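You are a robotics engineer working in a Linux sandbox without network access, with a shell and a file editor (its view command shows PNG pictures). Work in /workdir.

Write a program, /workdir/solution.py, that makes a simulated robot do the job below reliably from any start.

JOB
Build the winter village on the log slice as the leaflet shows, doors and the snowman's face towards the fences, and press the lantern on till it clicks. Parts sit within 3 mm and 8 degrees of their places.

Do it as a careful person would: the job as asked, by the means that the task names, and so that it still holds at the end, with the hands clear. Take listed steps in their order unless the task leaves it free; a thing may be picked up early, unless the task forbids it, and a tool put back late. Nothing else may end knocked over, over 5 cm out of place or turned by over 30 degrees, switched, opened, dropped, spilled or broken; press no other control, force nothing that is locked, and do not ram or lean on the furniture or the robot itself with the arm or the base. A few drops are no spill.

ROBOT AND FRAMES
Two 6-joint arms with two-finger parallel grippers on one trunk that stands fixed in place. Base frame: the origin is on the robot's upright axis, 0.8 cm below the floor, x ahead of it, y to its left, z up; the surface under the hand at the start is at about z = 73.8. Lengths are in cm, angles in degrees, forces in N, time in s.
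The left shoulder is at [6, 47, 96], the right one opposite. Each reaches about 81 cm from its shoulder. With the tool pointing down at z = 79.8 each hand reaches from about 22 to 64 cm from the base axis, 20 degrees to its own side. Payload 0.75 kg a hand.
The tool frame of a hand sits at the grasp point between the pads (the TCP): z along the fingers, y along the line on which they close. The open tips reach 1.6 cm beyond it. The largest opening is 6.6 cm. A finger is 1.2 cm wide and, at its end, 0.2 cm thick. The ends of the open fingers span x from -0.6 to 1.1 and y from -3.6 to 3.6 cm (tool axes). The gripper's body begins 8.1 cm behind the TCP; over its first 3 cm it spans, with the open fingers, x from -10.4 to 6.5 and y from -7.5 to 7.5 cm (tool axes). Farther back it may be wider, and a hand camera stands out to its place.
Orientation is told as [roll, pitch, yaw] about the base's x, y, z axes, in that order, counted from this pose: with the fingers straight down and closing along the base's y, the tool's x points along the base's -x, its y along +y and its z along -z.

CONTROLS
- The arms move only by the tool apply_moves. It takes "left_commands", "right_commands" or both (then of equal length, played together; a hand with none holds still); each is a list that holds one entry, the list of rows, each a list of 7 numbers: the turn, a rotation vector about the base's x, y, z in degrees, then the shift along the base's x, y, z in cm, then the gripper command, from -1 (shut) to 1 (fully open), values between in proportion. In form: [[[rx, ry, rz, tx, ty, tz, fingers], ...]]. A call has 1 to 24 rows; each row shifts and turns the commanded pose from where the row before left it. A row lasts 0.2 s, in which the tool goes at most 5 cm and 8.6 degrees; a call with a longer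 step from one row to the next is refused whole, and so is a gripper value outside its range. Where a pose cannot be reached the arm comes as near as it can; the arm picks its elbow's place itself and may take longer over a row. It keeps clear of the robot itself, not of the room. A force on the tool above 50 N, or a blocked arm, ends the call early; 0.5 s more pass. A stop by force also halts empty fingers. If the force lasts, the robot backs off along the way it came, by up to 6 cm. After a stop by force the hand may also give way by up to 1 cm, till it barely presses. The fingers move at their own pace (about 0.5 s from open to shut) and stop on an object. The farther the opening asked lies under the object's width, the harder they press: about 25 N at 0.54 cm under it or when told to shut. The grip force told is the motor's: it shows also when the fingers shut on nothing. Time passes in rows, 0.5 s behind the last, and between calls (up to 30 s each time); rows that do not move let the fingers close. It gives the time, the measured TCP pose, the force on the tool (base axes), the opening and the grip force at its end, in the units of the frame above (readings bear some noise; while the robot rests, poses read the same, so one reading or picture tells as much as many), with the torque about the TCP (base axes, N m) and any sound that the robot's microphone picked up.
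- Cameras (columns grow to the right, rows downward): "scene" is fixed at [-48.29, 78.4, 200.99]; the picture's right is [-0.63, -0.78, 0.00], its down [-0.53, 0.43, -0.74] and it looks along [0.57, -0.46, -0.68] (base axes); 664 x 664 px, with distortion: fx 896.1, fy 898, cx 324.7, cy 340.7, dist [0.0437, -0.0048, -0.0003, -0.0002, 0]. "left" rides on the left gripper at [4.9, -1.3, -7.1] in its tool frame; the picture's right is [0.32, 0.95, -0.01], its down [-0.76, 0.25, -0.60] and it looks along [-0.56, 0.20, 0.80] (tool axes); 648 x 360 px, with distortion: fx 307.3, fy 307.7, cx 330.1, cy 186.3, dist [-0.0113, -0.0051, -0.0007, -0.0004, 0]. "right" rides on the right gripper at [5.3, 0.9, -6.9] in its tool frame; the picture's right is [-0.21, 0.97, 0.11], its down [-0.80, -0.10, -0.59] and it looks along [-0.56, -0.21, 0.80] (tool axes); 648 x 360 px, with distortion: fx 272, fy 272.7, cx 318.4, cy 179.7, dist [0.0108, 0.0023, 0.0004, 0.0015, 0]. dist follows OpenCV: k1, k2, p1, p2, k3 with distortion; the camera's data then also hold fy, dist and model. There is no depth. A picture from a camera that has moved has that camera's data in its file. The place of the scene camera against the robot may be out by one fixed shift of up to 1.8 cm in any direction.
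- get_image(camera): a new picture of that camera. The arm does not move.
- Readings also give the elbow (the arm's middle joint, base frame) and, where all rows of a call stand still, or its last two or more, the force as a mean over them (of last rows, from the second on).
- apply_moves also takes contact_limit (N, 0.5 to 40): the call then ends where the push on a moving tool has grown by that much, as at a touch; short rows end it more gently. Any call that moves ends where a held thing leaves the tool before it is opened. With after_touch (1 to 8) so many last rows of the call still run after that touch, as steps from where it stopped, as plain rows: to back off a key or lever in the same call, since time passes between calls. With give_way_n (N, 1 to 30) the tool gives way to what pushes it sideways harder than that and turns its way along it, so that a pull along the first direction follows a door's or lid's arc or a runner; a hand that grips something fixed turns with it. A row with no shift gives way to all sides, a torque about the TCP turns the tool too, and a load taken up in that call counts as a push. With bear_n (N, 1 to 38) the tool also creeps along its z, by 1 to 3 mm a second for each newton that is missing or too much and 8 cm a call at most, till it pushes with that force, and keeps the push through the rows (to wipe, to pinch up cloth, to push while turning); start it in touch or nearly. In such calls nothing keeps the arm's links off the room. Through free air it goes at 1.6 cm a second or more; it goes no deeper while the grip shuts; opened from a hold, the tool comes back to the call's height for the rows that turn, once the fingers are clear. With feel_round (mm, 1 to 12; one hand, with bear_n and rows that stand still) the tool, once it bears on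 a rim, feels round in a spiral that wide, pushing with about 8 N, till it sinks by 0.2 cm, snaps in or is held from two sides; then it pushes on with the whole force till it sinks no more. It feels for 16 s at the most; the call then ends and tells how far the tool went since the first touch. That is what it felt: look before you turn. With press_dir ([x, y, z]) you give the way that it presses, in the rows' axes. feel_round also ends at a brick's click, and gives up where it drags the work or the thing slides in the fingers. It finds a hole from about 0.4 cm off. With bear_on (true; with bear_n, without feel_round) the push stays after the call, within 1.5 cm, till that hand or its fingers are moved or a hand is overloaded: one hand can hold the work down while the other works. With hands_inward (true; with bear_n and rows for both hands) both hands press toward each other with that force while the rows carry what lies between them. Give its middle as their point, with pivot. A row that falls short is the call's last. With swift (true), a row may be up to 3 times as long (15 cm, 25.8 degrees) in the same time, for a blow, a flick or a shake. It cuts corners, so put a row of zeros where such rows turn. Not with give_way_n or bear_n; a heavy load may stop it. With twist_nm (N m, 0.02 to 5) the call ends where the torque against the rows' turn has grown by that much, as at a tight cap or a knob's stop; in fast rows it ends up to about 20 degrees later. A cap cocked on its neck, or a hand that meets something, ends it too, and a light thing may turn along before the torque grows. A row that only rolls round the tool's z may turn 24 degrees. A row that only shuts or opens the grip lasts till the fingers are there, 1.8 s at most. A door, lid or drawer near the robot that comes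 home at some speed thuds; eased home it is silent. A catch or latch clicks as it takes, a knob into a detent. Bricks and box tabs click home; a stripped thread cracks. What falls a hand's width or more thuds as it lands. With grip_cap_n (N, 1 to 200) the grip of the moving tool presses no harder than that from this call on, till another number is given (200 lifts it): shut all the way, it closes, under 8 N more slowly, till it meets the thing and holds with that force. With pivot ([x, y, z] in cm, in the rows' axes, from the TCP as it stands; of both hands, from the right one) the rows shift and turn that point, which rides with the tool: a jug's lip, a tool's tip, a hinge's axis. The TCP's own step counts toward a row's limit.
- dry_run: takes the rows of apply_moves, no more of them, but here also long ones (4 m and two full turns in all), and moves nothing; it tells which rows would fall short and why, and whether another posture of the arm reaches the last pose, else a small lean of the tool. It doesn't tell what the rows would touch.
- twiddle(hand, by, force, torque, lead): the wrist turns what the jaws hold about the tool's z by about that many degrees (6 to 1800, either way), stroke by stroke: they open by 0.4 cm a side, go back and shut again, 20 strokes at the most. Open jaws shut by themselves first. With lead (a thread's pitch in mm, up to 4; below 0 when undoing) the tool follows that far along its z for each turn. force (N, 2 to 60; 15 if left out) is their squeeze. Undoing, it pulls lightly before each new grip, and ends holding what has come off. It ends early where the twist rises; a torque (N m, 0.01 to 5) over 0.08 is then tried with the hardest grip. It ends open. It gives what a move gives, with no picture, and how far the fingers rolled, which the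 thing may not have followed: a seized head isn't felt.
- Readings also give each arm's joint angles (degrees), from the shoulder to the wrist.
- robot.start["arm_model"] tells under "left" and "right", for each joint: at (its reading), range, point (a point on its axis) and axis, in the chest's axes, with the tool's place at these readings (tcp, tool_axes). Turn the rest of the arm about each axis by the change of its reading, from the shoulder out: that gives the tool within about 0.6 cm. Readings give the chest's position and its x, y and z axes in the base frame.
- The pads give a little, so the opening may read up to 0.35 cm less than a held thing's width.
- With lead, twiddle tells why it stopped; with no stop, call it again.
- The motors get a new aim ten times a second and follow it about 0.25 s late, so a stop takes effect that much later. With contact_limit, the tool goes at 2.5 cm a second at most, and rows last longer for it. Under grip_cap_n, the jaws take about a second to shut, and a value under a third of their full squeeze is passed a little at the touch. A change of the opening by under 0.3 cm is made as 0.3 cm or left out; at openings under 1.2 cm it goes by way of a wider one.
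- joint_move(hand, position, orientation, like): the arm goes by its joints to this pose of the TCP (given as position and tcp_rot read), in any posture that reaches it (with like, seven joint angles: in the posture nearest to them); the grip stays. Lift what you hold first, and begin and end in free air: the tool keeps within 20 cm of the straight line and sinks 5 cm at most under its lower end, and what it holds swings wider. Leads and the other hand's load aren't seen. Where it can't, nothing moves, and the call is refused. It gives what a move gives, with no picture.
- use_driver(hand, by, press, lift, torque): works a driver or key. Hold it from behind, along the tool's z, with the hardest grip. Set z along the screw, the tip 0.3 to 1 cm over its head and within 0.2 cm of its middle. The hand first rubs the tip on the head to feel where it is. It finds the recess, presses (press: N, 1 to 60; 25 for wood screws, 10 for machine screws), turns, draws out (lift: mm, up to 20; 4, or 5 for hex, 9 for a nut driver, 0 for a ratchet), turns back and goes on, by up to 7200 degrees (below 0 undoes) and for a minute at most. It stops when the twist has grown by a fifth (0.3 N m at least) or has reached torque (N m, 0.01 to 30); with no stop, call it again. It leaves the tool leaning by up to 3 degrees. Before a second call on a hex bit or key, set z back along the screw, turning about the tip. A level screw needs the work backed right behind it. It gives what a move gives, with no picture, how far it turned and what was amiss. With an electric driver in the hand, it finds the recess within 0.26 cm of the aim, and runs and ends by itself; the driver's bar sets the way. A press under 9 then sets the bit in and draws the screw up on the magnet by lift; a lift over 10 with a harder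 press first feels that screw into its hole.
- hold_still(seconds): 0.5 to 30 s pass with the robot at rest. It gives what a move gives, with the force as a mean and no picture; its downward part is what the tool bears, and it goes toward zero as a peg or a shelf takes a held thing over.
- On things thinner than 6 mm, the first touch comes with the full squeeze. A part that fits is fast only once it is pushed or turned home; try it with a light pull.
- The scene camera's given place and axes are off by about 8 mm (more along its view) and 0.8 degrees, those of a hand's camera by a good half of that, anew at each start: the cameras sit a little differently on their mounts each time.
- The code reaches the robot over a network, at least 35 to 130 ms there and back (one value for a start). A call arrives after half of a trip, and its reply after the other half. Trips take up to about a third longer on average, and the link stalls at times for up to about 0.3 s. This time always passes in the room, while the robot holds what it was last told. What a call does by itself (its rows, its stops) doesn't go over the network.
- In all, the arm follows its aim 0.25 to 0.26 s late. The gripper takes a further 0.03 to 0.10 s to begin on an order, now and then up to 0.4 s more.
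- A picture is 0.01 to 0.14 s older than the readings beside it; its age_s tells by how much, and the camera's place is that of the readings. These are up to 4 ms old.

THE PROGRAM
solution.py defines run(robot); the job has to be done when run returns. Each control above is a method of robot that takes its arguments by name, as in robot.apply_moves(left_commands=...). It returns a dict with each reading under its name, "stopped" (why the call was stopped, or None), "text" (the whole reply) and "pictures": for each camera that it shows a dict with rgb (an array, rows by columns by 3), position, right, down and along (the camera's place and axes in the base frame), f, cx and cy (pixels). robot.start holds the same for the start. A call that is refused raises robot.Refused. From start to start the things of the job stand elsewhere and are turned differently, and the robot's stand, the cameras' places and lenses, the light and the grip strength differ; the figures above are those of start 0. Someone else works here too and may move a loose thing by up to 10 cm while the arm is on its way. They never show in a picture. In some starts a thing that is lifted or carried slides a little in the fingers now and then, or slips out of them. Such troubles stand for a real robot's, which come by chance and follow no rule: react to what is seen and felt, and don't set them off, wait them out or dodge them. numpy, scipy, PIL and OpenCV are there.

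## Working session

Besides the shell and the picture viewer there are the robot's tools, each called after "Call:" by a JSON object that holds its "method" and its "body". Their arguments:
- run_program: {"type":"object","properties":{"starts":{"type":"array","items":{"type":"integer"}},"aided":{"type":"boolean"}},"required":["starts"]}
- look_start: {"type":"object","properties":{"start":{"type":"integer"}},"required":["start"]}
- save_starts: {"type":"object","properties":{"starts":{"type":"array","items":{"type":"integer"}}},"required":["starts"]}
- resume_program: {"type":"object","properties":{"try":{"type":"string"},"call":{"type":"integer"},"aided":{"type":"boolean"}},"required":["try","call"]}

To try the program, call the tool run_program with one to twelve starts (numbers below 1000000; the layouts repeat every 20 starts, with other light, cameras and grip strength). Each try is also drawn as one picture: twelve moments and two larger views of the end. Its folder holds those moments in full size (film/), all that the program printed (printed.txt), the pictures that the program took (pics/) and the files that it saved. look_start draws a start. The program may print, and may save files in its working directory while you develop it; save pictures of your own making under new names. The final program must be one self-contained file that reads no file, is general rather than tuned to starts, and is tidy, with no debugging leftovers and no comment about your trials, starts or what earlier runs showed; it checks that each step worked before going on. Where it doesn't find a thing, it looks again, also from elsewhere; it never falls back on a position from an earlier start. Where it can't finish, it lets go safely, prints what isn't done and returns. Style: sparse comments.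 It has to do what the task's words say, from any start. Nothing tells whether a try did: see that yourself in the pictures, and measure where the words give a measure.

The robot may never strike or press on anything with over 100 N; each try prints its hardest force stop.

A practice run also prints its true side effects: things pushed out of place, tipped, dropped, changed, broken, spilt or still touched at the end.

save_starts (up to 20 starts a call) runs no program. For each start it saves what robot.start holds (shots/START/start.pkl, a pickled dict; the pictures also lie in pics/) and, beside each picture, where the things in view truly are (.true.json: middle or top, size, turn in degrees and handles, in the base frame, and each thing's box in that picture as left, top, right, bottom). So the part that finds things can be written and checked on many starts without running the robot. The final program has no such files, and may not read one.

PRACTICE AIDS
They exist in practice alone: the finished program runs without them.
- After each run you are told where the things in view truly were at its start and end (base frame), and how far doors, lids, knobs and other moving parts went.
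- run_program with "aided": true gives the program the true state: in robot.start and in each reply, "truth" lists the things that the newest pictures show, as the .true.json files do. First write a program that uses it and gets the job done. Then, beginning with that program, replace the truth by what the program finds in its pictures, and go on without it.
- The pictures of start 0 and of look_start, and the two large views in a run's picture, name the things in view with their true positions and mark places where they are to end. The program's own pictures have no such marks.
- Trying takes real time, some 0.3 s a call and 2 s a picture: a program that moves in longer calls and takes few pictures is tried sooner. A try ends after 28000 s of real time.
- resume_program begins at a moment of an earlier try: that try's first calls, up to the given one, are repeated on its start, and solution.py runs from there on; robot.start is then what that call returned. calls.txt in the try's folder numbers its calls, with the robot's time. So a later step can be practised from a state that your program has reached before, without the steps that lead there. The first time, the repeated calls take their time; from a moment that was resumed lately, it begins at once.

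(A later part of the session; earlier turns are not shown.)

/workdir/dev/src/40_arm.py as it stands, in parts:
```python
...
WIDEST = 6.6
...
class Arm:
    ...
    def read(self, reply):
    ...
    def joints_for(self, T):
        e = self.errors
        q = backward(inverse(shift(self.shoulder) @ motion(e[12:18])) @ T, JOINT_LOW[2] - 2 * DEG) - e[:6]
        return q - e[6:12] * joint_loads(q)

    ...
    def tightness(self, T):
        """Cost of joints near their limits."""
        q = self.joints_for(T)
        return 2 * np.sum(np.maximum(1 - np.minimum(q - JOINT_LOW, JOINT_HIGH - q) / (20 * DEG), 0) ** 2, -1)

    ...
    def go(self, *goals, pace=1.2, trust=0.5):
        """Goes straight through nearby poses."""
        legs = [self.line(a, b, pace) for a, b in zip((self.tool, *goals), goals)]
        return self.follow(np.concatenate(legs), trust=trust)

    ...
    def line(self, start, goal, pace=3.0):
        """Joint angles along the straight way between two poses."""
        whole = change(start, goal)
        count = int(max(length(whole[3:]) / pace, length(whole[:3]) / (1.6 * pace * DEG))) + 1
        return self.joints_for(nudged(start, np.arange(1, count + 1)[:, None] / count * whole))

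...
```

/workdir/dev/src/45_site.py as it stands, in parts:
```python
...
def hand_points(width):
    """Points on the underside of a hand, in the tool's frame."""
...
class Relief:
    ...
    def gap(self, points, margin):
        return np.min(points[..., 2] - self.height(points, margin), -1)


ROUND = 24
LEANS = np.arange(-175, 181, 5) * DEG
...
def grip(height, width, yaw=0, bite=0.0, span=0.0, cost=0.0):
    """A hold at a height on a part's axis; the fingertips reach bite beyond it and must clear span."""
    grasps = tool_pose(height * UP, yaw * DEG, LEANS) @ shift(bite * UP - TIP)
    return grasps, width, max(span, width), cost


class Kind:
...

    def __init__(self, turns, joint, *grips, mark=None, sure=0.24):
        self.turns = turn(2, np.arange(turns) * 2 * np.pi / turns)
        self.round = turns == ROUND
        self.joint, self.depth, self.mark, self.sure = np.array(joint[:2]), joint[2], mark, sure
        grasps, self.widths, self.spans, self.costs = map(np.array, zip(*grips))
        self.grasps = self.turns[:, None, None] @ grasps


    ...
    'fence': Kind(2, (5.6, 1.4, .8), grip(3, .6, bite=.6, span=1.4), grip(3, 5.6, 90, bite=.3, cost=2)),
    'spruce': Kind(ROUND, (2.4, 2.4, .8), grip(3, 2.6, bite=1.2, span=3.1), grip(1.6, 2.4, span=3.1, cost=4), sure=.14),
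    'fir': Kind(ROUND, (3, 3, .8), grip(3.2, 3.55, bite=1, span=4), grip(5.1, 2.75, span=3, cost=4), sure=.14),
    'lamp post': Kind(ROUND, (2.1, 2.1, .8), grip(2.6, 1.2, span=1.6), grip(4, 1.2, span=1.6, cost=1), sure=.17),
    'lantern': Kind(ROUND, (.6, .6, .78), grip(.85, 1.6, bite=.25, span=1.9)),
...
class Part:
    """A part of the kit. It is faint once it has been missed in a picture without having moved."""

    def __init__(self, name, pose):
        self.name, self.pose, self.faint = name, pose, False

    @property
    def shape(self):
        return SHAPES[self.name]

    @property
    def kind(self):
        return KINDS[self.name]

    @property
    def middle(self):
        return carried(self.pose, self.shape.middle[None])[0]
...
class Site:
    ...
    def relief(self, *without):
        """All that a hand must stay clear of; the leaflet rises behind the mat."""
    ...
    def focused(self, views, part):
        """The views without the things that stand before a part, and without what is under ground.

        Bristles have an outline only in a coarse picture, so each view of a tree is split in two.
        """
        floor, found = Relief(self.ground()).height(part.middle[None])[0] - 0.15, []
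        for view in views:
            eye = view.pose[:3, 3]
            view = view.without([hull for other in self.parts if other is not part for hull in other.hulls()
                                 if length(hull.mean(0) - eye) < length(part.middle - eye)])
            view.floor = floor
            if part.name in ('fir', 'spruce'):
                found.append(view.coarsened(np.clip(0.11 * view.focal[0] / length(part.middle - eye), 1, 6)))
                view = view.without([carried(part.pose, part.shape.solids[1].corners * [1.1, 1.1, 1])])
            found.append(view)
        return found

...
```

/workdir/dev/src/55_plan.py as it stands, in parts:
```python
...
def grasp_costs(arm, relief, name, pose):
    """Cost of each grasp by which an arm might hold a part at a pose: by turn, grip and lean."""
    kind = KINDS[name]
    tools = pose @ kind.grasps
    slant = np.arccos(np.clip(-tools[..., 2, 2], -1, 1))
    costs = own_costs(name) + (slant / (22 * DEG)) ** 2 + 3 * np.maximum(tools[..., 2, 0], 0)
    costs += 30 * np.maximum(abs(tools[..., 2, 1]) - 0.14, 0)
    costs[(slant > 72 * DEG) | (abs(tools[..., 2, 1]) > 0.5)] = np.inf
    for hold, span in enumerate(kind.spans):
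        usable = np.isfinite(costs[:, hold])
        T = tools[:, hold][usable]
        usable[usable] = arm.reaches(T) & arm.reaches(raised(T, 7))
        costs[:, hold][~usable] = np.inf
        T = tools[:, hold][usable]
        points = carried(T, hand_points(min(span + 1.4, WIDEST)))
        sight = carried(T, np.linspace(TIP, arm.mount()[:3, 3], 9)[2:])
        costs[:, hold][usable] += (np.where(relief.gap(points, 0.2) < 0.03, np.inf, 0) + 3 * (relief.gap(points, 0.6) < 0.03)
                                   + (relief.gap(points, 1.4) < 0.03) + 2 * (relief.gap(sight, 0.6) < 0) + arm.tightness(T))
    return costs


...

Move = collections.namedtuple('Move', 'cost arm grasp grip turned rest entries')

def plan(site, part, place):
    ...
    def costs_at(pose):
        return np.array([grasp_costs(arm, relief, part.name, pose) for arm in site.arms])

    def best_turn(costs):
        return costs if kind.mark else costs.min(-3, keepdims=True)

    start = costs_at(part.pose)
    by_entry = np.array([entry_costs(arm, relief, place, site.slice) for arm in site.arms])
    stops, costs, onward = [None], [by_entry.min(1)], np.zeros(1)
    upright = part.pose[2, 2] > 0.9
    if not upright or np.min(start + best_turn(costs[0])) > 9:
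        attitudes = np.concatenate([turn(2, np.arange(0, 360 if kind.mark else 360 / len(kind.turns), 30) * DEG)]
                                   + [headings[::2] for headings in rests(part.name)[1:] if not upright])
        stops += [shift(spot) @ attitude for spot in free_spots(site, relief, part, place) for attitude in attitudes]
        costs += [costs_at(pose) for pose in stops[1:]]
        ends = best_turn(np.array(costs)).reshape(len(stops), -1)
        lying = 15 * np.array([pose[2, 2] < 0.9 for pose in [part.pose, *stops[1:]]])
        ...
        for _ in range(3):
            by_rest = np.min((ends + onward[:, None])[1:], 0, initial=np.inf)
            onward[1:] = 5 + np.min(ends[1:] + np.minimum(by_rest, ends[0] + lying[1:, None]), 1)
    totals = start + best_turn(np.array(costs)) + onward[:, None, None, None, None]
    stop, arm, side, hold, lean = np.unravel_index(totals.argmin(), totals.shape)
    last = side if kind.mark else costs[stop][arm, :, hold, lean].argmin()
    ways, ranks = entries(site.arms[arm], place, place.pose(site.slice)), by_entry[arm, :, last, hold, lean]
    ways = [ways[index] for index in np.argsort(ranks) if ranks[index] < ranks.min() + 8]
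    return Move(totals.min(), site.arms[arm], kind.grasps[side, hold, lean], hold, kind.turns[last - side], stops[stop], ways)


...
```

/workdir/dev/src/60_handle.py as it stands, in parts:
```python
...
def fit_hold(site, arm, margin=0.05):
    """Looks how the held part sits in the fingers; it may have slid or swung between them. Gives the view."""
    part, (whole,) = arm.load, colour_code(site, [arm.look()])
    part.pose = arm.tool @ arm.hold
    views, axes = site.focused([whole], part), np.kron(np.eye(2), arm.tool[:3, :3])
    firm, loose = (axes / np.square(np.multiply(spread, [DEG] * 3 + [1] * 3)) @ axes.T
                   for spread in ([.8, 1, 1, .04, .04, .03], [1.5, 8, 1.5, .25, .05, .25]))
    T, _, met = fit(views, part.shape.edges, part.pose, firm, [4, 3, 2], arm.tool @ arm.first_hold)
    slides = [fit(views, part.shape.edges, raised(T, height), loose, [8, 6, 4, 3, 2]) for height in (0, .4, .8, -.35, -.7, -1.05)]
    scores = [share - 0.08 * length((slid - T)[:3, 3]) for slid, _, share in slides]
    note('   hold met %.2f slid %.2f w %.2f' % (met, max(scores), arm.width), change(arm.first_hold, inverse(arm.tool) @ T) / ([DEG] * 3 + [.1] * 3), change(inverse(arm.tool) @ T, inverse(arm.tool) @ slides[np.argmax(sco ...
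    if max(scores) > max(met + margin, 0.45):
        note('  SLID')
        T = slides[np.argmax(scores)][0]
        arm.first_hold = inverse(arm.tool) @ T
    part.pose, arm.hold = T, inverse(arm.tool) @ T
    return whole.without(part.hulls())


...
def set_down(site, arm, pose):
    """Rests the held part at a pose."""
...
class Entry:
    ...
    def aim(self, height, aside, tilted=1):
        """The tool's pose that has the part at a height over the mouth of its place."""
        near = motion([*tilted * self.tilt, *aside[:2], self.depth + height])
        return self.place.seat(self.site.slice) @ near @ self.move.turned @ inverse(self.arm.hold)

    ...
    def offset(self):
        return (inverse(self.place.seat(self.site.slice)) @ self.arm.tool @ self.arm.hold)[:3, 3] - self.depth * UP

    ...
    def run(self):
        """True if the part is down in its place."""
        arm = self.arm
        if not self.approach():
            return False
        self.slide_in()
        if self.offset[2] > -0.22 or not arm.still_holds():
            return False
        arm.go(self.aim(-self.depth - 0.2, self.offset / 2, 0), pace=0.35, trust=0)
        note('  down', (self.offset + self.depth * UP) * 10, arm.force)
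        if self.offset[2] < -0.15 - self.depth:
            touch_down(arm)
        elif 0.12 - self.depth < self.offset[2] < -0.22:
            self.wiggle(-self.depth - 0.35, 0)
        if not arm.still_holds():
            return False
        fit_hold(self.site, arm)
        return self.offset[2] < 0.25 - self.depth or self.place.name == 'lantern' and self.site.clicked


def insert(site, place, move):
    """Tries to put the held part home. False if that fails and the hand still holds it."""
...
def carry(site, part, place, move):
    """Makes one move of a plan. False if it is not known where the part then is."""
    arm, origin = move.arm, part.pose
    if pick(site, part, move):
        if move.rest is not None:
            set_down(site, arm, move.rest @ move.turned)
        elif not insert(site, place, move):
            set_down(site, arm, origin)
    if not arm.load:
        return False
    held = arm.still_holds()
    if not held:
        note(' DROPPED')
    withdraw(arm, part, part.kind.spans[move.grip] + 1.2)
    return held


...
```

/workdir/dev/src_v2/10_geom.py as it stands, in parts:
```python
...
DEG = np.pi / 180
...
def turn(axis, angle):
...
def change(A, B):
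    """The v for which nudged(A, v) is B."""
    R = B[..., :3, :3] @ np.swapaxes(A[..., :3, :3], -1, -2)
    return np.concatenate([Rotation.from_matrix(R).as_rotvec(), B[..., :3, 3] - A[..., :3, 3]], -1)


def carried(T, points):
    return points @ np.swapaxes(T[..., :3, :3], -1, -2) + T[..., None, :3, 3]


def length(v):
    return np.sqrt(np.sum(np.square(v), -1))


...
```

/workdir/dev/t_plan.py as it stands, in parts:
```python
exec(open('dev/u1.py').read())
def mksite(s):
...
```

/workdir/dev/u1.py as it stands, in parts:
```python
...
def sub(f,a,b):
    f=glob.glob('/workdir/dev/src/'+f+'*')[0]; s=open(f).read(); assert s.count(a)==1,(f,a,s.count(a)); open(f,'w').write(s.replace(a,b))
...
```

```bash
cd /workdir && cp -r dev/src dev/src_v3 && python3 - <<'EOF'
exec(open('dev/u1.py').read())
sub('45','''    def __init__(self, turns, joint, *grips, mark=None, sure=0.24):
        self.turns = turn(2, np.arange(turns) * 2 * np.pi / turns)
        self.round = turns == ROUND
''','''    def __init__(self, turns, joint, *grips, mark=None, sure=0.24, bristly=False):
        self.turns = turn(2, np.arange(turns) * 2 * np.pi / turns)
        self.round, self.bristly = turns == ROUND, bristly
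''')
sub('45','''grip(1.6, 2.4, span=3.1, cost=4), sure=.14),''','''grip(1.6, 2.4, span=3.1, cost=4),
                   sure=.14, bristly=True),''')
sub('45','''grip(5.1, 2.75, span=3, cost=4), sure=.14),''','''grip(5.1, 2.75, span=3, cost=4),
                sure=.14, bristly=True),''')
sub('45',"if part.name in ('fir', 'spruce'):","if part.kind.bristly:")
sub('45','''    """A part of the kit. It is faint once it has been missed in a picture without having moved."""

    def __init__(self, name, pose):
        self.name, self.pose, self.faint = name, pose, False
''','''    """A part of the kit.

    faint: it was missed in a picture without having moved; dislike: extra cost of the grasps already tried.
    """

    def __init__(self, name, pose):
        self.name, self.pose, self.faint, self.dislike = name, pose, False, 0
''')
sub('55',"+ 3 * (relief.gap(points, 0.6) < 0.03)\n                                   + (relief.gap(points, 1.4) < 0.03) + 2 * (relief.gap(sight, 0.6) < 0) + arm.tightness(T))",
 "+ arm.tightness(T)\n                                   + 3 * (relief.gap(points, 0.6) < 0.03) + 12 * (relief.gap(points[:, hand[:, 2] < -1], 0.6) < 0.1)\n                                   + (relief.gap(points, 1.4) < 0.03) + 2 * (relief.gap(sight, 0.6) < 0))")
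sub('55','''        points = carried(T, hand_points(min(span + 1.4, WIDEST)))
''','''        hand = hand_points(min(span + 1.4, WIDEST))
        points = carried(T, hand)
''')
sub('55',"'cost arm grasp grip turned rest entries'","'cost arm grasp grip turned rest entries alike'")
sub('55',"[by_entry.min(1)], np.zeros(1)","[by_entry.min(1) + part.dislike], np.zeros(1)")
sub('55','''    return Move(totals.min(), site.arms[arm], kind.grasps[side, hold, lean], hold, kind.turns[last - side], stops[stop], ways)''',
'''    alike = np.zeros_like(start)
    alike[arm, :, hold] = abs(LEANS - LEANS[lean]) < 12 * DEG
    return Move(totals.min(), site.arms[arm], kind.grasps[side, hold, lean], hold, kind.turns[last - side], stops[stop], ways, alike)''')
sub('60','''        elif not insert(site, place, move):
            set_down(site, arm, origin)
''','''        else:
            part.dislike = part.dislike + 5 * move.alike
            if not insert(site, place, move):
                set_down(site, arm, origin)
''')
sub('60',"max(met + margin, 0.45):","max(met + (0.15 if part.kind.bristly else margin), 0.45):")
sub('60',"        arm.go(self.aim(-self.depth - 0.2, self.offset / 2, 0), pace=0.35, trust=0)\n",
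"        aside = self.offset / 2\n        arm.go(self.aim(0.05 - self.depth, aside, 0.7), self.aim(-0.2 - self.depth, aside, 0), pace=0.35, trust=0)\n")
sub('60','''        fit_hold(self.site, arm)
        return self.offset[2] < 0.25 - self.depth or''','''        felt = self.offset[2]
        fit_hold(self.site, arm)
        return max(felt, self.offset[2]) < 0.25 - self.depth or''')
sub('40',"length(whole[:3]) / (1.6 * pace * DEG))) + 1","max(swing, length(whole[:3])) / (1.6 * pace * DEG))) + 1")
sub('40',"        whole = change(start, goal)\n","        whole, swing = change(start, goal), abs(self.joints_for(goal) - self.joints_for(start))[2]\n")
EOF
cat dev/t_plan.py; time python3 dev/t_plan.py 2>&1 | cut -c1-250 | tail -24
```

```text
exec(open('dev/u1.py').read())
def mksite(s):
    r=R(); r.start=pickle.load(open(f'shots/{s}/start.pkl','rb')); site=Site(r); tr=truth_of(s); lg=tr[0]; S=shift([*lg['centre'][:2],lg['foot_top_z'][1]])@turn(2,lg['yaw']*DEG)
    site.mat=S@inverse(site.slice)@site.mat; site.slice=S
    site.parts=[Part(NAMES[t['name']],shift([*t['centre'][:2],t['foot_top_z'][0]])@turn(2,t['yaw']*DEG)) for t in tr if t['name'] in NAMES]
    def free(n,x,y):
        g=carried(site.mat,grid(np.arange(x-6,x+7),np.arange(y-3,y+4),[0])); rl=Relief(site.ground()+[h for p in site.parts for h in p.hulls()])
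        for m in (4,3,2,1):
            ok=rl.height(g,m)<site.mat[2,3]+.1
            if ok.any(): site.parts.append(Part(n,shift(g[ok][len(g[ok])//2])@turn(2,s))); return
    if not any(p.name=='lantern' for p in site.parts): free('lantern',13,-12)
    if sum(p.name=='fence' for p in site.parts)<2: free('fence',25,-11)
    site.post_hole=next(p.hulls()[0] for p in site.parts if p.name=='lamp post')
    return site
_h=hardship
def hardship(site,S):
    h=_h(site,S); print('(%.0f %.1f %.1f)=%.0f'%(*(change(site.slice,S)[2:5]/[DEG,1,1]),h),end=' '); HS.append((h,S)); return h
HS=[]
if __name__=='__main__':
  for n in KINDS: print(n,[int(np.degrees(np.arccos(a[0][2,2]))) for a in rests(n)],end='; ')
  print()
  for s in map(int,sys.argv[1:]):
    site=mksite(s); out=[]; t0=time.time(); site.home=site.slice; HS.clear(); w=best_drag(site)
    if w is not None: a,P=fingertip_poses(site,w,0); print(a.name,P[0,:3,2]); site.slice=min(HS,key=lambda o:o[0])[1]
    for place in site.places:
        loose=[p for p in site.parts if p.name==place.name and all(p is not o.part for o in site.places)]
        if not loose: out.append('??'); continue
        part,m=min(((p,plan(site,p,place)) for p in loose),key=lambda o:o[1].cost)
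        if m.cost>5: out.append('%s:%s%d/%d%s=%.0f'%(place.name[-6:].replace(' ',''),m.arm.name[0].upper(),m.grip,round(np.arcsin(-m.grasp[2,0])/DEG),'*' if m.rest is not None else '',m.cost))
        part.pose=place.pose(site.slice); place.part=part
    print(s,'%.0fs'%(time.time()-t0),*out)
cottage [0, 89, 89, 145, 145]; blue roof [0, 135, 88]; brown roof [0, 132, 88]; spire [0, 107]; tower [0, 89]; church [0, 89, 89, 145, 145]; snowman body [0, 77]; snowman head [0, 82, 82, 82, 82, 82, 82, 121, 121, 55]; fence [0, 96, 89, 130]; spruce 
real	0m0.443s
user	0m0.731s
sys	0m0.041s
```

```bash
cd /workdir && export OMP_NUM_THREADS=1 OPENBLAS_NUM_THREADS=1; (python3 dev/t_plan.py 0 1 2 3 4 5 6 7 8 9 > tmp/p1.txt 2>&1 & python3 dev/t_plan.py 10 11 12 13 14 15 16 17 18 19 > tmp/p2.txt 2>&1; wait); cat tmp/p1.txt tmp/p2.txt | grep -v "^cottage" | sed 's/.*hardship/hardship/' | cut -c1-200
```

```text
(0 0.0 0.0)=0 0 8s ottage:R1/20*=8
(0 0.0 0.0)=3 1 6s eroof:L0/-20=9 spire:R0/15*=9 fir:R1/30=12 spruce:L0/30=5
(0 0.0 0.0)=1 2 6s spire:R0/0*=9 nbody:R0/40=8 nhead:R0/25=6 fir:R0/-30=10
(0 0.0 0.0)=6 3 9s ottage:R1/20*=8 spire:R0/-25*=15 nbody:R0/-20=6 fir:R0/30=5
hardship 31.0 (np.float64(1.5967176603052238), [array([50.9 ,  7.59, 76.85]), array([46.37,  9.55, 76.85])])
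left [ 0.06 -0.16 -0.98]
4 23s eroof:L0/0*=11 antern:R0/35=6 fir:R0/-25=8
hardship 12.248581421213494 (np.float64(0.0), [array([49.45, 13.42, 76.45]), array([44.15, 13.22, 76.45])])
left [-0.  0. -1.]
5 22s tower:R0/0*=7 eroof:L1/0*=7 nbody:R0/30=8 fir:R0/-25=8
(0 0.0 0.0)=0 6 5s tower:R1/35=7 eroof:L0/-30=8 spruce:L0/40=9
hardship 11.756495860374736 (np.float64(5.750777300540836), [array([47.26,  9.69, 75.65]), array([42.84, 12.49, 75.65])])
left [-0.  0. -1.]
7 34s fence:R0/0*=7 ottage:R0/35*=14 nbody:R0/0*=8 nhead:L0/35=8 hat:R0/35=6 fir:R0/-30=10
(0 0.0 0.0)=1 8 10s fence:R1/15=7 church:L0/15*=7 tower:L0/10*=7 eroof:L0/10*=7 spire:L0/35=8 fir:L0/0*=10
hardship 28.168799154086912 (np.float64(13.591999737892301), [array([45.34, 12.08, 75.65]), array([40.09, 12.21, 75.65])])
left [ 0.  0. -1.]
9 42s ottage:R2/45=13 nroof:R0/30=9 nbody:R0/0*=8 nhead:L0/25=6 fir:R1/40=18
(0 0.0 0.0)=6 10 10s ottage:R1/20*=10 tower:R0/0*=6 nbody:R0/30=5 fir:R1/30=14
(0 0.0 0.0)=0 11 6s
(0 0.0 0.0)=0 12 9s church:L0/5*=7 tower:R0/15*=7 fir:R0/-25=8
(0 0.0 0.0)=4 13 8s fence:L1/0*=10 ottage:R1/15*=9 tower:R1/30=6 eroof:L0/-25=8 fir:R0/-30=8 spruce:L0/0*=12
hardship 62.01836543707224 (np.float64(13.231092280702237), [array([53.17,  8.02, 75.85]), array([48.01,  7.57, 75.85])])
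left [ 0.17 -0.03 -0.98]
14 43s church:L0/5*=10 tower:R0/25*=14 nroof:R0/10*=11 eroof:L0/-25=6 antern:R0/35=7 fir:R1/35=14 spruce:L0/35=7
hardship 25.327563020872343 (np.float64(0.7625966041065642), [array([46.37, -7.44, 76.35]), array([41.19, -7.15, 76.35])])
right [ 0.09  0.02 -1.  ]
15 34s church:L0/20*=10 tower:R1/25=5 eroof:L0/10*=9 spire:L0/25=6 spruce:L0/35=6
(0 0.0 0.0)=6 16 9s fence:R0/25=5 ottage:R1/20*=12 nroof:R0/20=6 nbody:R0/0*=9 nhead:R0/35=9 hat:R0/35=6 fir:R0/-35=13
(0 0.0 0.0)=2 17 10s ottage:R0/-20*=11 tower:R0/0*=6 nroof:R0/30=7 nbody:R0/0*=6 nhead:L0/-20=7 hat:L0/35=7 fir:R0/10*=9
(0 0.0 0.0)=7 18 9s ottage:R1/15*=10 fir:R1/35=15
hardship 33.73680117889662 (np.float64(0.0), [array([49.12,  7.88, 76.85]), array([44.6 ,  9.83, 76.85])])
left [ 0.09 -0.02 -1.  ]
19 32s ottage:R1/15*=8 antern:L0/30=5 fir:R0/-25=8
```

```bash
cd /workdir && python3 dev/lint.py; cat dev/src/*.py dev/rec.py > solution.py && python3 -c "import solution" && rm -f runs/00*/log.pkl runs/01[01]_*/log.pkl runs/00*/snaps.pkl runs/01[01]_*/snaps.pkl; du -sh runs
```

```text
unused local lathe angles
unused local genexpr name
unused local gable long
unused local fingers width
unused local finger_edges along
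unused local edges_of view
unused local send fingers
unused local go pace
unused local sweep marks
undefined top self
unused local relief without
unused local track prior
unused local entry_costs depth
unused local free_spots relief
unused local plan attitudes
unused local costs_at pose
unused local fit_hold loose
unused globals {'_os'}
unused methods []
unused attrs {'low', 'truth', 'last'}
20G	runs
```

Call:
{"method": "run_program", "body": {"starts": [40,41,44,46,47,49,51,54,55,56,58,59]}}

```text
start 40: the program ran to its end; ended at 1356 s after 792 calls; force stops 0; side effects: none; picture: runs/015_start40/film.png
truly, at the start (base frame, cm): log slice middle [45.0, 4.1, 76.2], turned -90.0 degrees; white church middle [52.8, 28.5, 77.6], turned -97.0 degrees; white tower middle [26.9, 35.1, 79.6], turned 19.0 degrees; red cottage middle [61.3, -14.9, 77.3], turned 89.0 degrees; blue church roof middle [45.4, 26.7, 76.5], turned -110.0 degrees; brown cottage roof middle [52.2, -19.9, 76.5], turned 169.0 degrees; blue spire middle [40.5, 36.0, 77.5], turned -153.0 degrees; tall green fir middle [34.6, 34.2, 79.4], turned -120.0 degrees; tall green fir middle [62.6, -25.9, 79.4], turned -157.0 degrees; small teal spruce middle [48.4, 41.0, 78.4], turned 92.0 degrees; small teal spruce middle [55.8, -27.1, 78.4], turned -3.0 degrees; snowman body middle [46.1, -28.8, 77.4], turned -55.0 degrees; snowman head middle [45.1, -22.5, 76.6], turned 110.0 degrees; top hat middle [41.1, -34.2, 75.9], turned -105.0 degrees; lamp post middle [35.8, 26.8, 77.5], turned -38.0 degrees; short picket fence middle [30.8, 21.2, 77.1], turned -75.0 degrees
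truly, at the end (base frame, cm): log slice middle [45.0, 4.4, 76.2], turned -91.0 degrees; white church middle [51.0, 4.0, 79.2], turned -90.0 degrees; white tower middle [51.1, 8.4, 81.2], turned -90.0 degrees; red cottage middle [45.5, -6.0, 78.9], turned -91.0 degrees; blue church roof middle [51.0, 3.9, 82.5], turned 90.0 degrees; brown cottage roof middle [45.5, -6.0, 81.9], turned -90.0 degrees; blue spire middle [51.1, 8.4, 87.5], turned -113.0 degrees; tall green fir middle [49.1, 14.9, 81.0], turned -43.0 degrees; tall green fir middle [52.2, -3.4, 81.0], turned -134.0 degrees; small teal spruce middle [42.1, 16.7, 80.0], turned 131.0 degrees; small teal spruce middle [38.8, -5.7, 80.0], turned -39.0 degrees; snowman body middle [43.2, 1.0, 79.0], turned -89.0 degrees; snowman head middle [42.8, 1.0, 82.1], turned -92.0 degrees; top hat middle [43.2, 1.0, 83.9], turned -139.0 degrees; lamp post middle [43.6, 8.9, 79.9], turned -139.0 degrees; short picket fence middle [36.9, 9.5, 78.7], turned 89.0 degrees

start 41: the program ran to its end; ended at 984 s after 633 calls; force stops 0; side effects: none; picture: runs/015_start41/film.png
truly, at the start (base frame, cm): log slice middle [46.9, 3.2, 75.1], turned -73.0 degrees; white church middle [57.0, 24.7, 76.5], turned 92.0 degrees; white tower middle [33.9, 33.1, 78.5], turned -171.0 degrees; red cottage middle [57.7, -21.8, 76.2], turned 171.0 degrees; blue church roof middle [47.6, 23.8, 75.4], turned 166.0 degrees; brown cottage roof middle [49.8, -19.5, 75.4], turned -176.0 degrees; blue spire middle [50.3, -32.0, 76.4], turned 59.0 degrees; tall green fir middle [39.9, 34.5, 78.3], turned -14.0 degrees; tall green fir middle [58.6, -30.6, 78.3], turned -104.0 degrees; small teal spruce middle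 [52.1, 35.3, 77.3], turned -117.0 degrees; small teal spruce middle [45.7, 35.1, 77.3], turned 98.0 degrees; snowman body middle [41.7, -33.2, 76.3], turned -174.0 degrees; snowman head middle [43.6, -24.9, 75.5], turned 142.0 degrees; top hat middle [35.9, -33.8, 74.8], turned 27.0 degrees; lamp post middle [27.4, 41.9, 76.0], turned -152.0 degrees; short picket fence middle [34.4, 22.8, 76.0], turned -77.0 degrees
truly, at the end (base frame, cm): log slice middle [47.0, 3.4, 75.1], turned -73.0 degrees; white church middle [52.8, 4.8, 78.1], turned -73.0 degrees; white tower middle [51.5, 9.0, 80.1], turned -72.0 degrees; red cottage middle [50.6, -6.5, 77.8], turned -72.0 degrees; blue church roof middle [52.8, 4.8, 81.4], turned 107.0 degrees; brown cottage roof middle [50.6, -6.5, 80.8], turned 108.0 degrees; blue spire middle [51.5, 9.0, 86.4], turned -27.0 degrees; tall green fir middle [47.6, 14.6, 79.9], turned -44.0 degrees; tall green fir middle [64.1, -37.6, 74.5], turned -119.0 degrees; small teal spruce middle [52.1, 35.3, 77.3], turned -117.0 degrees; small teal spruce middle [45.7, 35.1, 77.3], turned 98.0 degrees; snowman body middle [46.3, -0.5, 77.9], turned 158.0 degrees; snowman head middle [45.9, -0.7, 81.0], turned -72.0 degrees; top hat middle [46.3, -0.5, 82.8], turned -32.0 degrees; lamp post middle [44.2, 7.2, 78.8], turned -14.0 degrees; short picket fence middle [37.6, 5.6, 77.6], turned -73.0 degrees
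Not finished: no hand can bring the fir to its place. Not in place: fir, spruce, spruce. Lantern clicked: True.

start 44: the program ran to its end; ended at 1202 s after 754 calls; force stops 0; side effects: none; picture: runs/015_start44/film.png
truly, at the start (base frame, cm): log slice middle [51.6, 2.9, 76.3], turned -100.0 degrees; white church middle [62.1, 26.0, 77.6], turned -103.0 degrees; white tower middle [37.6, 37.7, 79.7], turned -50.0 degrees; red cottage middle [60.6, -19.5, 77.3], turned 151.0 degrees; blue church roof middle [55.6, 26.4, 76.6], turned 71.0 degrees; brown cottage roof middle [53.2, -19.6, 76.6], turned -106.0 degrees; blue spire middle [54.7, 40.0, 77.6], turned -180.0 degrees; tall green fir middle [45.0, 40.1, 79.4], turned 66.0 degrees; tall green fir middle [60.1, -27.3, 79.4], turned -105.0 degrees; small teal spruce middle [62.5, 37.0, 78.4], turned 31.0 degrees; small teal spruce middle [53.6, -27.5, 78.4], turned -43.0 degrees; snowman body middle [46.9, -29.7, 77.4], turned -177.0 degrees; snowman head middle [47.8, -20.3, 76.6], turned -76.0 degrees; top hat middle [36.6, -29.9, 76.0], turned 78.0 degrees; lamp post middle [46.2, 29.8, 77.6], turned 62.0 degrees; short picket fence middle [36.7, 27.1, 77.2], turned 72.0 degrees
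truly, at the end (base frame, cm): log slice middle [49.9, 5.7, 76.3], turned -96.0 degrees; white church middle [55.9, 4.6, 79.2], turned -96.0 degrees; white tower middle [56.4, 9.0, 81.3], turned -97.0 degrees; red cottage middle [49.3, -4.8, 78.9], turned -97.0 degrees; blue church roof middle [55.9, 4.6, 82.6], turned -96.0 degrees; brown cottage roof middle [49.2, -4.8, 82.0], turned -96.0 degrees; blue spire middle [56.4, 9.0, 87.6], turned -99.0 degrees; tall green fir middle [55.1, 15.7, 81.0], turned 57.0 degrees; tall green fir middle [56.2, -2.9, 81.0], turned -78.0 degrees; small teal spruce middle [48.4, 18.2, 80.0], turned 46.0 degrees; small teal spruce middle [42.6, -3.8, 80.0], turned 76.0 degrees; snowman body middle [47.8, 2.4, 79.0], turned -48.0 degrees; snowman head middle [47.4, 2.5, 82.1], turned -97.0 degrees; top hat middle [47.7, 2.4, 83.9], turned 24.0 degrees; lamp post middle [49.0, 10.3, 80.0], turned -93.0 degrees; short picket fence middle [42.4, 11.6, 78.8], turned -96.0 degrees

start 46: the program ran to its end; ended at 1350 s after 802 calls; force stops 0; side effects: none; picture: runs/015_start46/film.png
truly, at the start (base frame, cm): log slice middle [45.5, -2.6, 76.2], turned -80.0 degrees; white church middle [60.0, 21.6, 77.5], turned 14.0 degrees; white tower middle [46.1, -33.2, 79.6], turned 174.0 degrees; red cottage middle [56.0, -22.3, 77.2], turned 97.0 degrees; blue church roof middle [50.7, 23.8, 76.5], turned 29.0 degrees; brown cottage roof middle [46.0, -26.1, 76.5], turned 142.0 degrees; blue spire middle [58.6, 32.7, 77.5], turned 0.0 degrees; tall green fir middle [44.5, 30.4, 79.4], turned 110.0 degrees; tall green fir middle [55.6, -37.1, 79.4], turned 26.0 degrees; small teal spruce middle [50.9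, 34.8, 78.4], turned 174.0 degrees; small teal spruce middle [38.5, 32.3, 78.4], turned -61.0 degrees; snowman body middle [38.8, -33.2, 77.3], turned -139.0 degrees; snowman head middle [39.1, -25.8, 76.5], turned 84.0 degrees; top hat middle [29.7, -32.4, 75.9], turned 24.0 degrees; lamp post middle [43.4, 24.5, 77.5], turned 158.0 degrees; short picket fence middle [37.7, 21.2, 77.1], turned 77.0 degrees
truly, at the end (base frame, cm): log slice middle [45.9, -2.4, 76.2], turned -79.0 degrees; white church middle [51.9, -1.6, 79.1], turned -79.0 degrees; white tower middle [51.0, 2.7, 81.2], turned -78.0 degrees; red cottage middle [48.4, -12.6, 78.8], turned -79.0 degrees; blue church roof middle [51.9, -1.6, 82.5], turned 101.0 degrees; brown cottage roof middle [48.4, -12.6, 81.9], turned 101.0 degrees; blue spire middle [51.0, 2.7, 87.5], turned 36.0 degrees; tall green fir middle [47.8, 8.7, 81.0], turned 116.0 degrees; tall green fir middle [54.5, -8.6, 81.0], turned -35.0 degrees; small teal spruce middle [40.7, 9.0, 80.0], turned -74.0 degrees; small teal spruce middle [41.8, -13.6, 80.0], turned 47.0 degrees; snowman body middle [44.8, -6.1, 78.9], turned 113.0 degrees; snowman head middle [44.4, -6.2, 82.1], turned -79.0 degrees; top hat middle [44.8, -6.2, 83.8], turned -175.0 degrees; lamp post middle [43.6, 1.8, 79.9], turned 124.0 degrees; short picket fence middle [36.9, 1.0, 78.7], turned 101.0 degrees

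start 47: the program ran to its end; ended at 1240 s after 759 calls; force stops 0; side effects: none; picture: runs/015_start47/film.png
truly, at the start (base frame, cm): log slice middle [49.9, 12.6, 75.1], turned -105.0 degrees; white church middle [63.0, 35.2, 76.4], turned 131.0 degrees; white tower middle [63.0, 45.5, 78.5], turned 14.0 degrees; red cottage middle [63.5, -6.0, 76.1], turned 45.0 degrees; blue church roof middle [53.5, 36.9, 75.4], turned 23.0 degrees; brown cottage roof middle [52.7, -10.7, 75.4], turned 9.0 degrees; blue spire middle [37.3, 45.7, 76.4], turned -76.0 degrees; tall green fir middle [47.0, 48.3, 78.2], turned 155.0 degrees; tall green fir middle [61.7, -17.5, 78.2], turned -13.0 degrees; small teal spruce middle [54.4, 48.7, 77.2], turned 165.0 degrees; small teal spruce middle [56.1, -18.3, 77.2], turned -76.0 degrees; snowman body middle [45.6, -20.6, 76.2], turned -44.0 degrees; snowman head middle [45.1, -10.5, 75.4], turned -143.0 degrees; top hat middle [35.8, -19.5, 74.8], turned -81.0 degrees; lamp post middle [46.0, 39.5, 76.4], turned -46.0 degrees; short picket fence middle [38.4, 34.6, 76.0], turned -178.0 degrees
truly, at the end (base frame, cm): log slice middle [46.7, 14.0, 75.1], turned -112.0 degrees; white church middle [52.2, 11.4, 78.0], turned -112.0 degrees; white tower middle [53.8, 15.5, 80.1], turned -112.0 degrees; red cottage middle [43.3, 4.0, 77.7], turned -112.0 degrees; blue church roof middle [52.2, 11.4, 81.4], turned -112.0 degrees; brown cottage roof middle [43.3, 4.0, 80.8], turned 68.0 degrees; blue spire middle [53.8, 15.5, 86.4], turned 22.0 degrees; tall green fir middle [47.1, 48.3, 78.2], turned 155.0 degrees; tall green fir middle [61.7, -17.5, 78.2], turned -13.0 degrees; small teal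 spruce middle [54.4, 48.7, 77.2], turned 165.0 degrees; small teal spruce middle [56.1, -18.3, 77.2], turned -76.0 degrees; snowman body middle [43.8, 11.4, 77.8], turned -99.0 degrees; snowman head middle [43.5, 11.5, 80.9], turned -112.0 degrees; top hat middle [47.8, 37.2, 74.8], turned 111.0 degrees; lamp post middle [47.0, 18.7, 78.8], turned -119.0 degrees; short picket fence middle [41.0, 21.6, 77.6], turned -112.0 degrees
Not finished: no hand can bring the lantern to its place. Not in place: lantern, fir, fir, spruce, spruce. Lantern clicked: False.

start 49: the program ran to its end; ended at 1277 s after 762 calls; force stops 0; side effects: none; picture: runs/015_start49/film.png
truly, at the start (base frame, cm): log slice middle [45.7, 16.0, 75.1], turned -68.0 degrees; white church middle [53.3, 40.3, 76.5], turned -123.0 degrees; white tower middle [27.9, 46.7, 78.5], turned 57.0 degrees; red cottage middle [61.2, -1.0, 76.2], turned -159.0 degrees; blue church roof middle [43.6, 43.8, 75.4], turned -89.0 degrees; brown cottage roof middle [53.3, -4.9, 75.4], turned -6.0 degrees; blue spire middle [49.4, 55.2, 76.4], turned 71.0 degrees; tall green fir middle [35.8, 50.0, 78.3], turned -153.0 degrees; tall green fir middle [63.4, -13.4, 78.3], turned -107.0 degrees; small teal spruce middle [58.7, -11.4, 77.3], turned 129.0 degrees; small teal spruce middle [41.1, 51.0, 77.3], turned -11.0 degrees; snowman body middle [47.9, -17.4, 76.3], turned 71.0 degrees; snowman head middle [45.0, -7.4, 75.5], turned -109.0 degrees; top hat middle [40.3, -15.8, 74.8], turned 76.0 degrees; lamp post middle [36.2, 41.3, 76.4], turned 77.0 degrees; short picket fence middle [29.2, 38.4, 76.0], turned -141.0 degrees
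truly, at the end (base frame, cm): log slice middle [43.4, 14.1, 75.1], turned -71.0 degrees; white church middle [49.2, 15.8, 78.1], turned -70.0 degrees; white tower middle [47.7, 19.9, 80.1], turned -70.0 degrees; blue church roof middle [49.2, 15.8, 81.4], turned 110.0 degrees; brown cottage roof middle [47.4, 4.4, 80.8], turned 110.0 degrees; blue spire middle [47.7, 19.9, 86.4], turned -59.0 degrees; tall green fir middle [43.7, 25.3, 79.9], turned -81.0 degrees; tall green fir middle [78.0, -4.1, 74.3], turned 26.0 degrees; small teal spruce middle [41.1, 51.0, 77.3], turned -11.0 degrees; snowman body middle [42.9, 10.2, 77.9], turned 115.0 degrees; top hat middle [42.8, 10.2, 82.8], turned 177.0 degrees; lamp post middle [40.5, 17.9, 78.8], turned -76.0 degrees; short picket fence middle [34.0, 16.1, 77.6], turned 110.0 degrees; short picket fence middle [36.6, 8.7, 77.6], turned -70.0 degrees; yellow lantern middle [40.5, 17.9, 82.5], turned 15.0 degrees; village leaflet middle [68.5, 46.5, 86.0], turned -75.0 degrees
Not finished: the fir cannot be found. Not in place: fir, spruce, spruce. Lantern clicked: True.

start 51: the program ran to its end; ended at 1102 s after 703 calls; force stops 0; side effects: none; picture: runs/015_start51/film.png
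truly, at the start (base frame, cm): log slice middle [39.8, 10.3, 75.1], turned -95.0 degrees; white church middle [46.8, 34.2, 76.4], turned -166.0 degrees; white tower middle [46.0, 45.4, 78.5], turned 24.0 degrees; red cottage middle [51.5, -9.3, 76.1], turned -75.0 degrees; blue church roof middle [36.5, 37.5, 75.4], turned -31.0 degrees; brown cottage roof middle [44.2, -9.8, 75.4], turned 101.0 degrees; blue spire middle [34.8, 47.3, 76.4], turned -103.0 degrees; tall green fir middle [26.1, 45.7, 78.2], turned 1.0 degrees; tall green fir middle [52.8, -20.1, 78.2], turned 28.0 degrees; small teal spruce middle [22.8, 40.7, 77.2], turned 26.0 degrees; small teal spruce middle [45.7, -19.4, 77.2], turned -31.0 degrees; snowman body middle [39.6, -23.7, 76.2], turned 157.0 degrees; snowman head middle [36.3, -14.3, 75.4], turned -123.0 degrees; top hat middle [31.5, -24.6, 74.8], turned -139.0 degrees; lamp post middle [29.3, 35.5, 76.4], turned -176.0 degrees; short picket fence middle [23.5, 31.9, 76.0], turned 99.0 degrees
truly, at the end (base frame, cm): log slice middle [40.1, 10.4, 75.1], turned -95.0 degrees; white church middle [46.0, 9.5, 78.0], turned -95.0 degrees; white tower middle [46.4, 13.8, 80.1], turned -95.0 degrees; red cottage middle [39.7, -0.1, 77.7], turned -95.0 degrees; blue church roof middle [46.0, 9.5, 81.3], turned 85.0 degrees; brown cottage roof middle [39.8, -0.2, 80.7], turned 85.0 degrees; blue spire middle [46.5, 13.8, 86.3], turned -119.0 degrees; tall green fir middle [45.0, 20.5, 79.8], turned 96.0 degrees; tall green fir middle [46.7, 2.0, 79.8], turned 127.0 degrees; small teal spruce middle [38.2, 22.8, 78.8], turned -161.0 degrees; small teal spruce middle [33.1, 0.7, 78.8], turned 176.0 degrees; snowman body middle [38.0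, 7.0, 77.8], turned 98.0 degrees; snowman head middle [37.7, 7.1, 80.9], turned -95.0 degrees; top hat middle [38.1, 7.0, 82.7], turned 152.0 degrees; lamp post middle [39.0, 15.0, 78.8], turned 63.0 degrees; short picket fence middle [31.7, 8.3, 77.6], turned -95.0 degrees

start 54: the program ran to its end; ended at 1397 s after 863 calls; force stops 0; side effects: none; picture: runs/015_start54/film.png
truly, at the start (base frame, cm): log slice middle [54.9, 3.6, 75.3], turned -87.0 degrees; white church middle [61.1, 27.0, 76.6], turned 131.0 degrees; white tower middle [60.5, -28.9, 78.7], turned -171.0 degrees; red cottage middle [66.2, -17.4, 76.3], turned -79.0 degrees; blue church roof middle [52.6, 31.6, 75.6], turned 77.0 degrees; brown cottage roof middle [60.0, -18.7, 75.6], turned 29.0 degrees; blue spire middle [35.5, 38.6, 76.6], turned 158.0 degrees; tall green fir middle [42.7, 39.2, 78.5], turned -109.0 degrees; tall green fir middle [66.8, -28.2, 78.5], turned 104.0 degrees; small teal spruce middle [51.0, 41.2, 77.5], turned -79.0 degrees; small teal spruce middle [62.2, 38.6, 77.5], turned -53.0 degrees; snowman body middle [53.1, -25.4, 76.4], turned -24.0 degrees; snowman head middle [50.6, -19.8, 75.6], turned -73.0 degrees; top hat middle [46.5, -26.9, 75.0], turned 110.0 degrees; lamp post middle [45.9, 30.2, 76.6], turned 74.0 degrees; short picket fence middle [39.9, 27.5, 76.2], turned 47.0 degrees
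truly, at the end (base frame, cm): log slice middle [52.1, 6.3, 75.3], turned -79.0 degrees; white church middle [58.1, 7.0, 78.2], turned -79.0 degrees; white tower middle [57.3, 11.3, 80.3], turned -79.0 degrees; blue church roof middle [58.1, 7.0, 81.6], turned 101.0 degrees; blue spire middle [57.2, 11.3, 86.6], turned 54.0 degrees; tall green fir middle [54.1, 17.3, 80.1], turned 130.0 degrees; small teal spruce middle [51.0, 41.2, 77.5], turned -79.0 degrees; small teal spruce middle [62.2, 38.6, 77.5], turned -53.0 degrees; lamp post middle [49.8, 10.4, 79.0], turned -170.0 degrees; yellow lantern middle [49.8, 10.4, 82.7], turned 15.0 degrees
Not finished: no hand can bring the fir to its place. Not in place: fir, spruce, spruce. Lantern clicked: True.

start 55: the program ran to its end; ended at 1312 s after 769 calls; force stops 0; side effects: none; picture: runs/015_start55/film.png
truly, at the start (base frame, cm): log slice middle [47.6, -3.7, 75.8], turned -81.0 degrees; white church middle [60.2, 17.5, 77.1], turned 112.0 degrees; white tower middle [46.2, -38.3, 79.2], turned 91.0 degrees; red cottage middle [53.0, -28.2, 76.8], turned 133.0 degrees; blue church roof middle [51.4, 18.8, 76.1], turned -20.0 degrees; brown cottage roof middle [46.0, -28.3, 76.1], turned 107.0 degrees; blue spire middle [53.5, 24.9, 77.1], turned 163.0 degrees; tall green fir middle [48.4, 27.7, 79.0], turned -60.0 degrees; tall green fir middle [51.3, -40.2, 79.0], turned 168.0 degrees; small teal spruce middle [63.3, 26.4, 78.0], turned 64.0 degrees; small teal spruce middle [38.0, 30.8, 78.0], turned 30.0 degrees; snowman body middle [36.0, -38.7, 76.9], turned 25.0 degrees; snowman head middle [38.1, -30.9, 76.1], turned 74.0 degrees; top hat middle [30.0, -35.0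, 75.5], turned 129.0 degrees; lamp post middle [45.5, 19.5, 77.1], turned 71.0 degrees; short picket fence middle [36.8, 16.5, 76.7], turned -70.0 degrees
truly, at the end (base frame, cm): log slice middle [44.7, -4.2, 75.8], turned -88.0 degrees; white church middle [50.7, -4.4, 78.7], turned -88.0 degrees; white tower middle [50.5, 0.1, 80.8], turned -88.0 degrees; red cottage middle [45.6, -14.6, 78.4], turned -88.0 degrees; blue church roof middle [50.7, -4.4, 82.1], turned -89.0 degrees; blue spire middle [50.6, 0.1, 87.1], turned -17.0 degrees; tall green fir middle [48.2, 6.5, 80.6], turned -50.0 degrees; small teal spruce middle [38.8, -14.6, 79.6], turned 71.0 degrees; small teal spruce middle [41.2, 7.9, 79.6], turned 150.0 degrees; snowman body middle [43.0, -7.7, 78.5], turned -179.0 degrees; snowman head middle [42.6, -7.7, 81.7], turned -88.0 degrees; top hat middle [43.0, -7.8, 83.5], turned 60.0 degrees; lamp post middle [43.0, 0.3, 79.5], turned -25.0 degrees; short picket fence middle [36.3, 0.5, 78.3], turned 92.0 degrees; short picket fence middle [36.5, -7.2, 78.3], turned 92.0 degrees; yellow lantern middle [43.0, 0.3, 83.2], turned 128.0 degrees

start 56: the program ran to its end; ended at 1287 s after 765 calls; force stops 0; side effects: none; picture: runs/015_start56/film.png
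truly, at the start (base frame, cm): log slice middle [47.1, 13.2, 74.9], turned -95.0 degrees; white church middle [57.7, 32.8, 76.2], turned 88.0 degrees; white tower middle [29.4, 42.7, 78.3], turned -150.0 degrees; red cottage middle [58.9, -8.5, 75.9], turned 130.0 degrees; blue church roof middle [46.0, 35.2, 75.2], turned 72.0 degrees; brown cottage roof middle [50.4, -12.5, 75.2], turned -55.0 degrees; blue spire middle [46.2, 46.8, 76.2], turned -13.0 degrees; tall green fir middle [36.1, 44.1, 78.0], turned -147.0 degrees; tall green fir middle [62.7, -20.2, 78.0], turned 112.0 degrees; small teal spruce middle [54.2, 47.1, 77.0], turned 41.0 degrees; small teal spruce middle [52.9, -21.2, 77.0], turned 118.0 degrees; snowman body middle [44.6, -23.5, 76.0], turned 179.0 degrees; snowman head middle [42.2, -14.4, 75.2], turned 147.0 degrees; top hat middle [37.8, -25.0, 74.6], turned -107.0 degrees; lamp post middle [39.7, 35.2, 76.2], turned 49.0 degrees; short picket fence middle [34.1, 30.9, 75.8], turned -179.0 degrees
truly, at the end (base frame, cm): log slice middle [47.2, 13.3, 74.9], turned -95.0 degrees; white church middle [53.2, 12.3, 77.8], turned -95.0 degrees; white tower middle [53.6, 16.7, 79.9], turned -95.0 degrees; red cottage middle [46.8, 2.8, 77.5], turned -95.0 degrees; blue church roof middle [53.2, 12.3, 81.2], turned 85.0 degrees; brown cottage roof middle [46.8, 2.8, 80.6], turned 85.0 degrees; blue spire middle [53.6, 16.7, 86.2], turned 103.0 degrees; tall green fir middle [52.2, 23.4, 79.6], turned -84.0 degrees; tall green fir middle [53.7, 4.9, 79.6], turned 165.0 degrees; small teal spruce middle [45.3, 25.7, 78.6], turned 107.0 degrees; small teal spruce middle [40.1, 3.7, 78.6], turned 130.0 degrees; snowman body middle [45.1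, 10.0, 77.6], turned -109.0 degrees; snowman head middle [44.8, 10.0, 80.7], turned -96.0 degrees; top hat middle [45.2, 10.0, 82.5], turned 31.0 degrees; lamp post middle [46.1, 17.9, 78.6], turned 18.0 degrees; short picket fence middle [39.5, 19.0, 77.4], turned 85.0 degrees

start 58: the program ran to its end; ended at 1187 s after 764 calls; force stops 0; side effects: none; picture: runs/015_start58/film.png
truly, at the start (base frame, cm): log slice middle [45.6, 8.9, 75.8], turned -70.0 degrees; white church middle [57.7, 30.3, 77.2], turned 87.0 degrees; white tower middle [33.6, 38.3, 79.2], turned 152.0 degrees; red cottage middle [58.2, -12.4, 76.9], turned 135.0 degrees; blue church roof middle [47.6, 30.2, 76.1], turned 43.0 degrees; brown cottage roof middle [50.5, -14.6, 76.1], turned 74.0 degrees; blue spire middle [45.0, 40.9, 77.1], turned -158.0 degrees; tall green fir middle [38.3, 41.6, 79.0], turned -82.0 degrees; tall green fir middle [60.2, -22.5, 79.0], turned 76.0 degrees; small teal spruce middle [53.9, -23.8, 78.0], turned -120.0 degrees; small teal spruce middle [57.5, 40.5, 78.0], turned -50.0 degrees; snowman body middle [42.6, -26.0, 77.0], turned 168.0 degrees; snowman head middle [43.5, -20.0, 76.2], turned 41.0 degrees; top hat middle [38.4, -26.9, 75.5], turned -40.0 degrees; lamp post middle [40.1, 32.2, 77.1], turned -67.0 degrees; short picket fence middle [31.7, 31.0, 76.7], turned 124.0 degrees
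truly, at the end (base frame, cm): log slice middle [45.8, 8.8, 75.8], turned -70.0 degrees; white church middle [51.5, 10.4, 78.8], turned -70.0 degrees; white tower middle [50.0, 14.6, 80.8], turned -70.0 degrees; red cottage middle [49.8, -0.9, 78.5], turned -70.0 degrees; blue church roof middle [51.5, 10.5, 82.1], turned -70.0 degrees; brown cottage roof middle [49.8, -0.9, 81.5], turned 110.0 degrees; blue spire middle [50.0, 14.6, 87.1], turned -74.0 degrees; tall green fir middle [46.0, 20.0, 80.6], turned -15.0 degrees; tall green fir middle [55.2, 3.9, 80.6], turned 158.0 degrees; small teal spruce middle [43.4, -2.9, 79.6], turned 34.0 degrees; small teal spruce middle [38.8, 19.2, 79.6], turned 62.0 degrees; snowman body middle [45.2, 4.9, 78.6], turned 44.0 degrees; snowman head middle [44.9, 4.8, 81.7], turned -71.0 degrees; top hat middle [45.2, 4.9, 83.5], turned -158.0 degrees; lamp post middle [42.8, 12.5, 79.5], turned -104.0 degrees; short picket fence middle [36.4, 10.7, 78.3], turned -70.0 degrees

start 59: the program ran to its end; ended at 1351 s after 832 calls; force stops 0; side effects: vil spruce on the floor; picture: runs/015_start59/film.png
truly, at the start (base frame, cm): log slice middle [49.9, 3.2, 76.3], turned -99.0 degrees; white church middle [62.9, 26.2, 77.6], turned -2.0 degrees; white tower middle [60.7, 35.5, 79.7], turned 154.0 degrees; red cottage middle [61.7, -19.0, 77.3], turned 134.0 degrees; blue church roof middle [52.5, 26.8, 76.6], turned -54.0 degrees; brown cottage roof middle [52.1, -18.9, 76.6], turned -37.0 degrees; blue spire middle [53.8, 37.4, 77.6], turned -177.0 degrees; tall green fir middle [46.3, 35.4, 79.5], turned 162.0 degrees; tall green fir middle [62.0, -27.8, 79.5], turned -110.0 degrees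; small teal spruce middle [34.5, 38.5, 78.5], turned 4.0 degrees; small teal spruce middle [53.1, -27.0, 78.5], turned -51.0 degrees; snowman body middle [48.0, -29.3, 77.4], turned -11.0 degrees; snowman head middle [47.0, -20.7, 76.6], turned 94.0 degrees; top hat middle [37.5, -31.6, 76.0], turned -126.0 degrees; lamp post middle [45.0, 29.5, 77.6], turned -126.0 degrees; short picket fence middle [36.7, 27.3, 77.2], turned -46.0 degrees
truly, at the end (base frame, cm): log slice middle [47.2, 4.9, 76.3], turned -95.0 degrees; white church middle [53.2, 4.0, 79.2], turned -95.0 degrees; white tower middle [53.6, 8.4, 81.3], turned -94.0 degrees; red cottage middle [46.9, -5.6, 78.9], turned -95.0 degrees; blue church roof middle [53.2, 4.0, 82.6], turned 85.0 degrees; brown cottage roof middle [46.9, -5.6, 82.0], turned -94.0 degrees; blue spire middle [53.5, 8.4, 87.6], turned 71.0 degrees; tall green fir middle [52.1, 15.1, 81.1], turned -95.0 degrees; tall green fir middle [53.8, -3.4, 81.1], turned -146.0 degrees; small teal spruce middle [45.3, 17.3, 80.1], turned -108.0 degrees; snowman body middle [45.2, 1.6, 79.0], turned 80.0 degrees; snowman head middle [44.8, 1.6, 82.2], turned -95.0 degrees; top hat middle [45.1, 1.5, 83.9], turned -178.0 degrees; lamp post middle [46.1, 9.5, 80.0], turned 102.0 degrees; short picket fence middle [39.5, 10.5, 78.8], turned 85.0 degrees; short picket fence middle [38.9, 2.8, 78.8], turned -95.0 degrees
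Not finished: no hand can bring the spruce to its place. Not in place: spruce. Lantern clicked: True.
```

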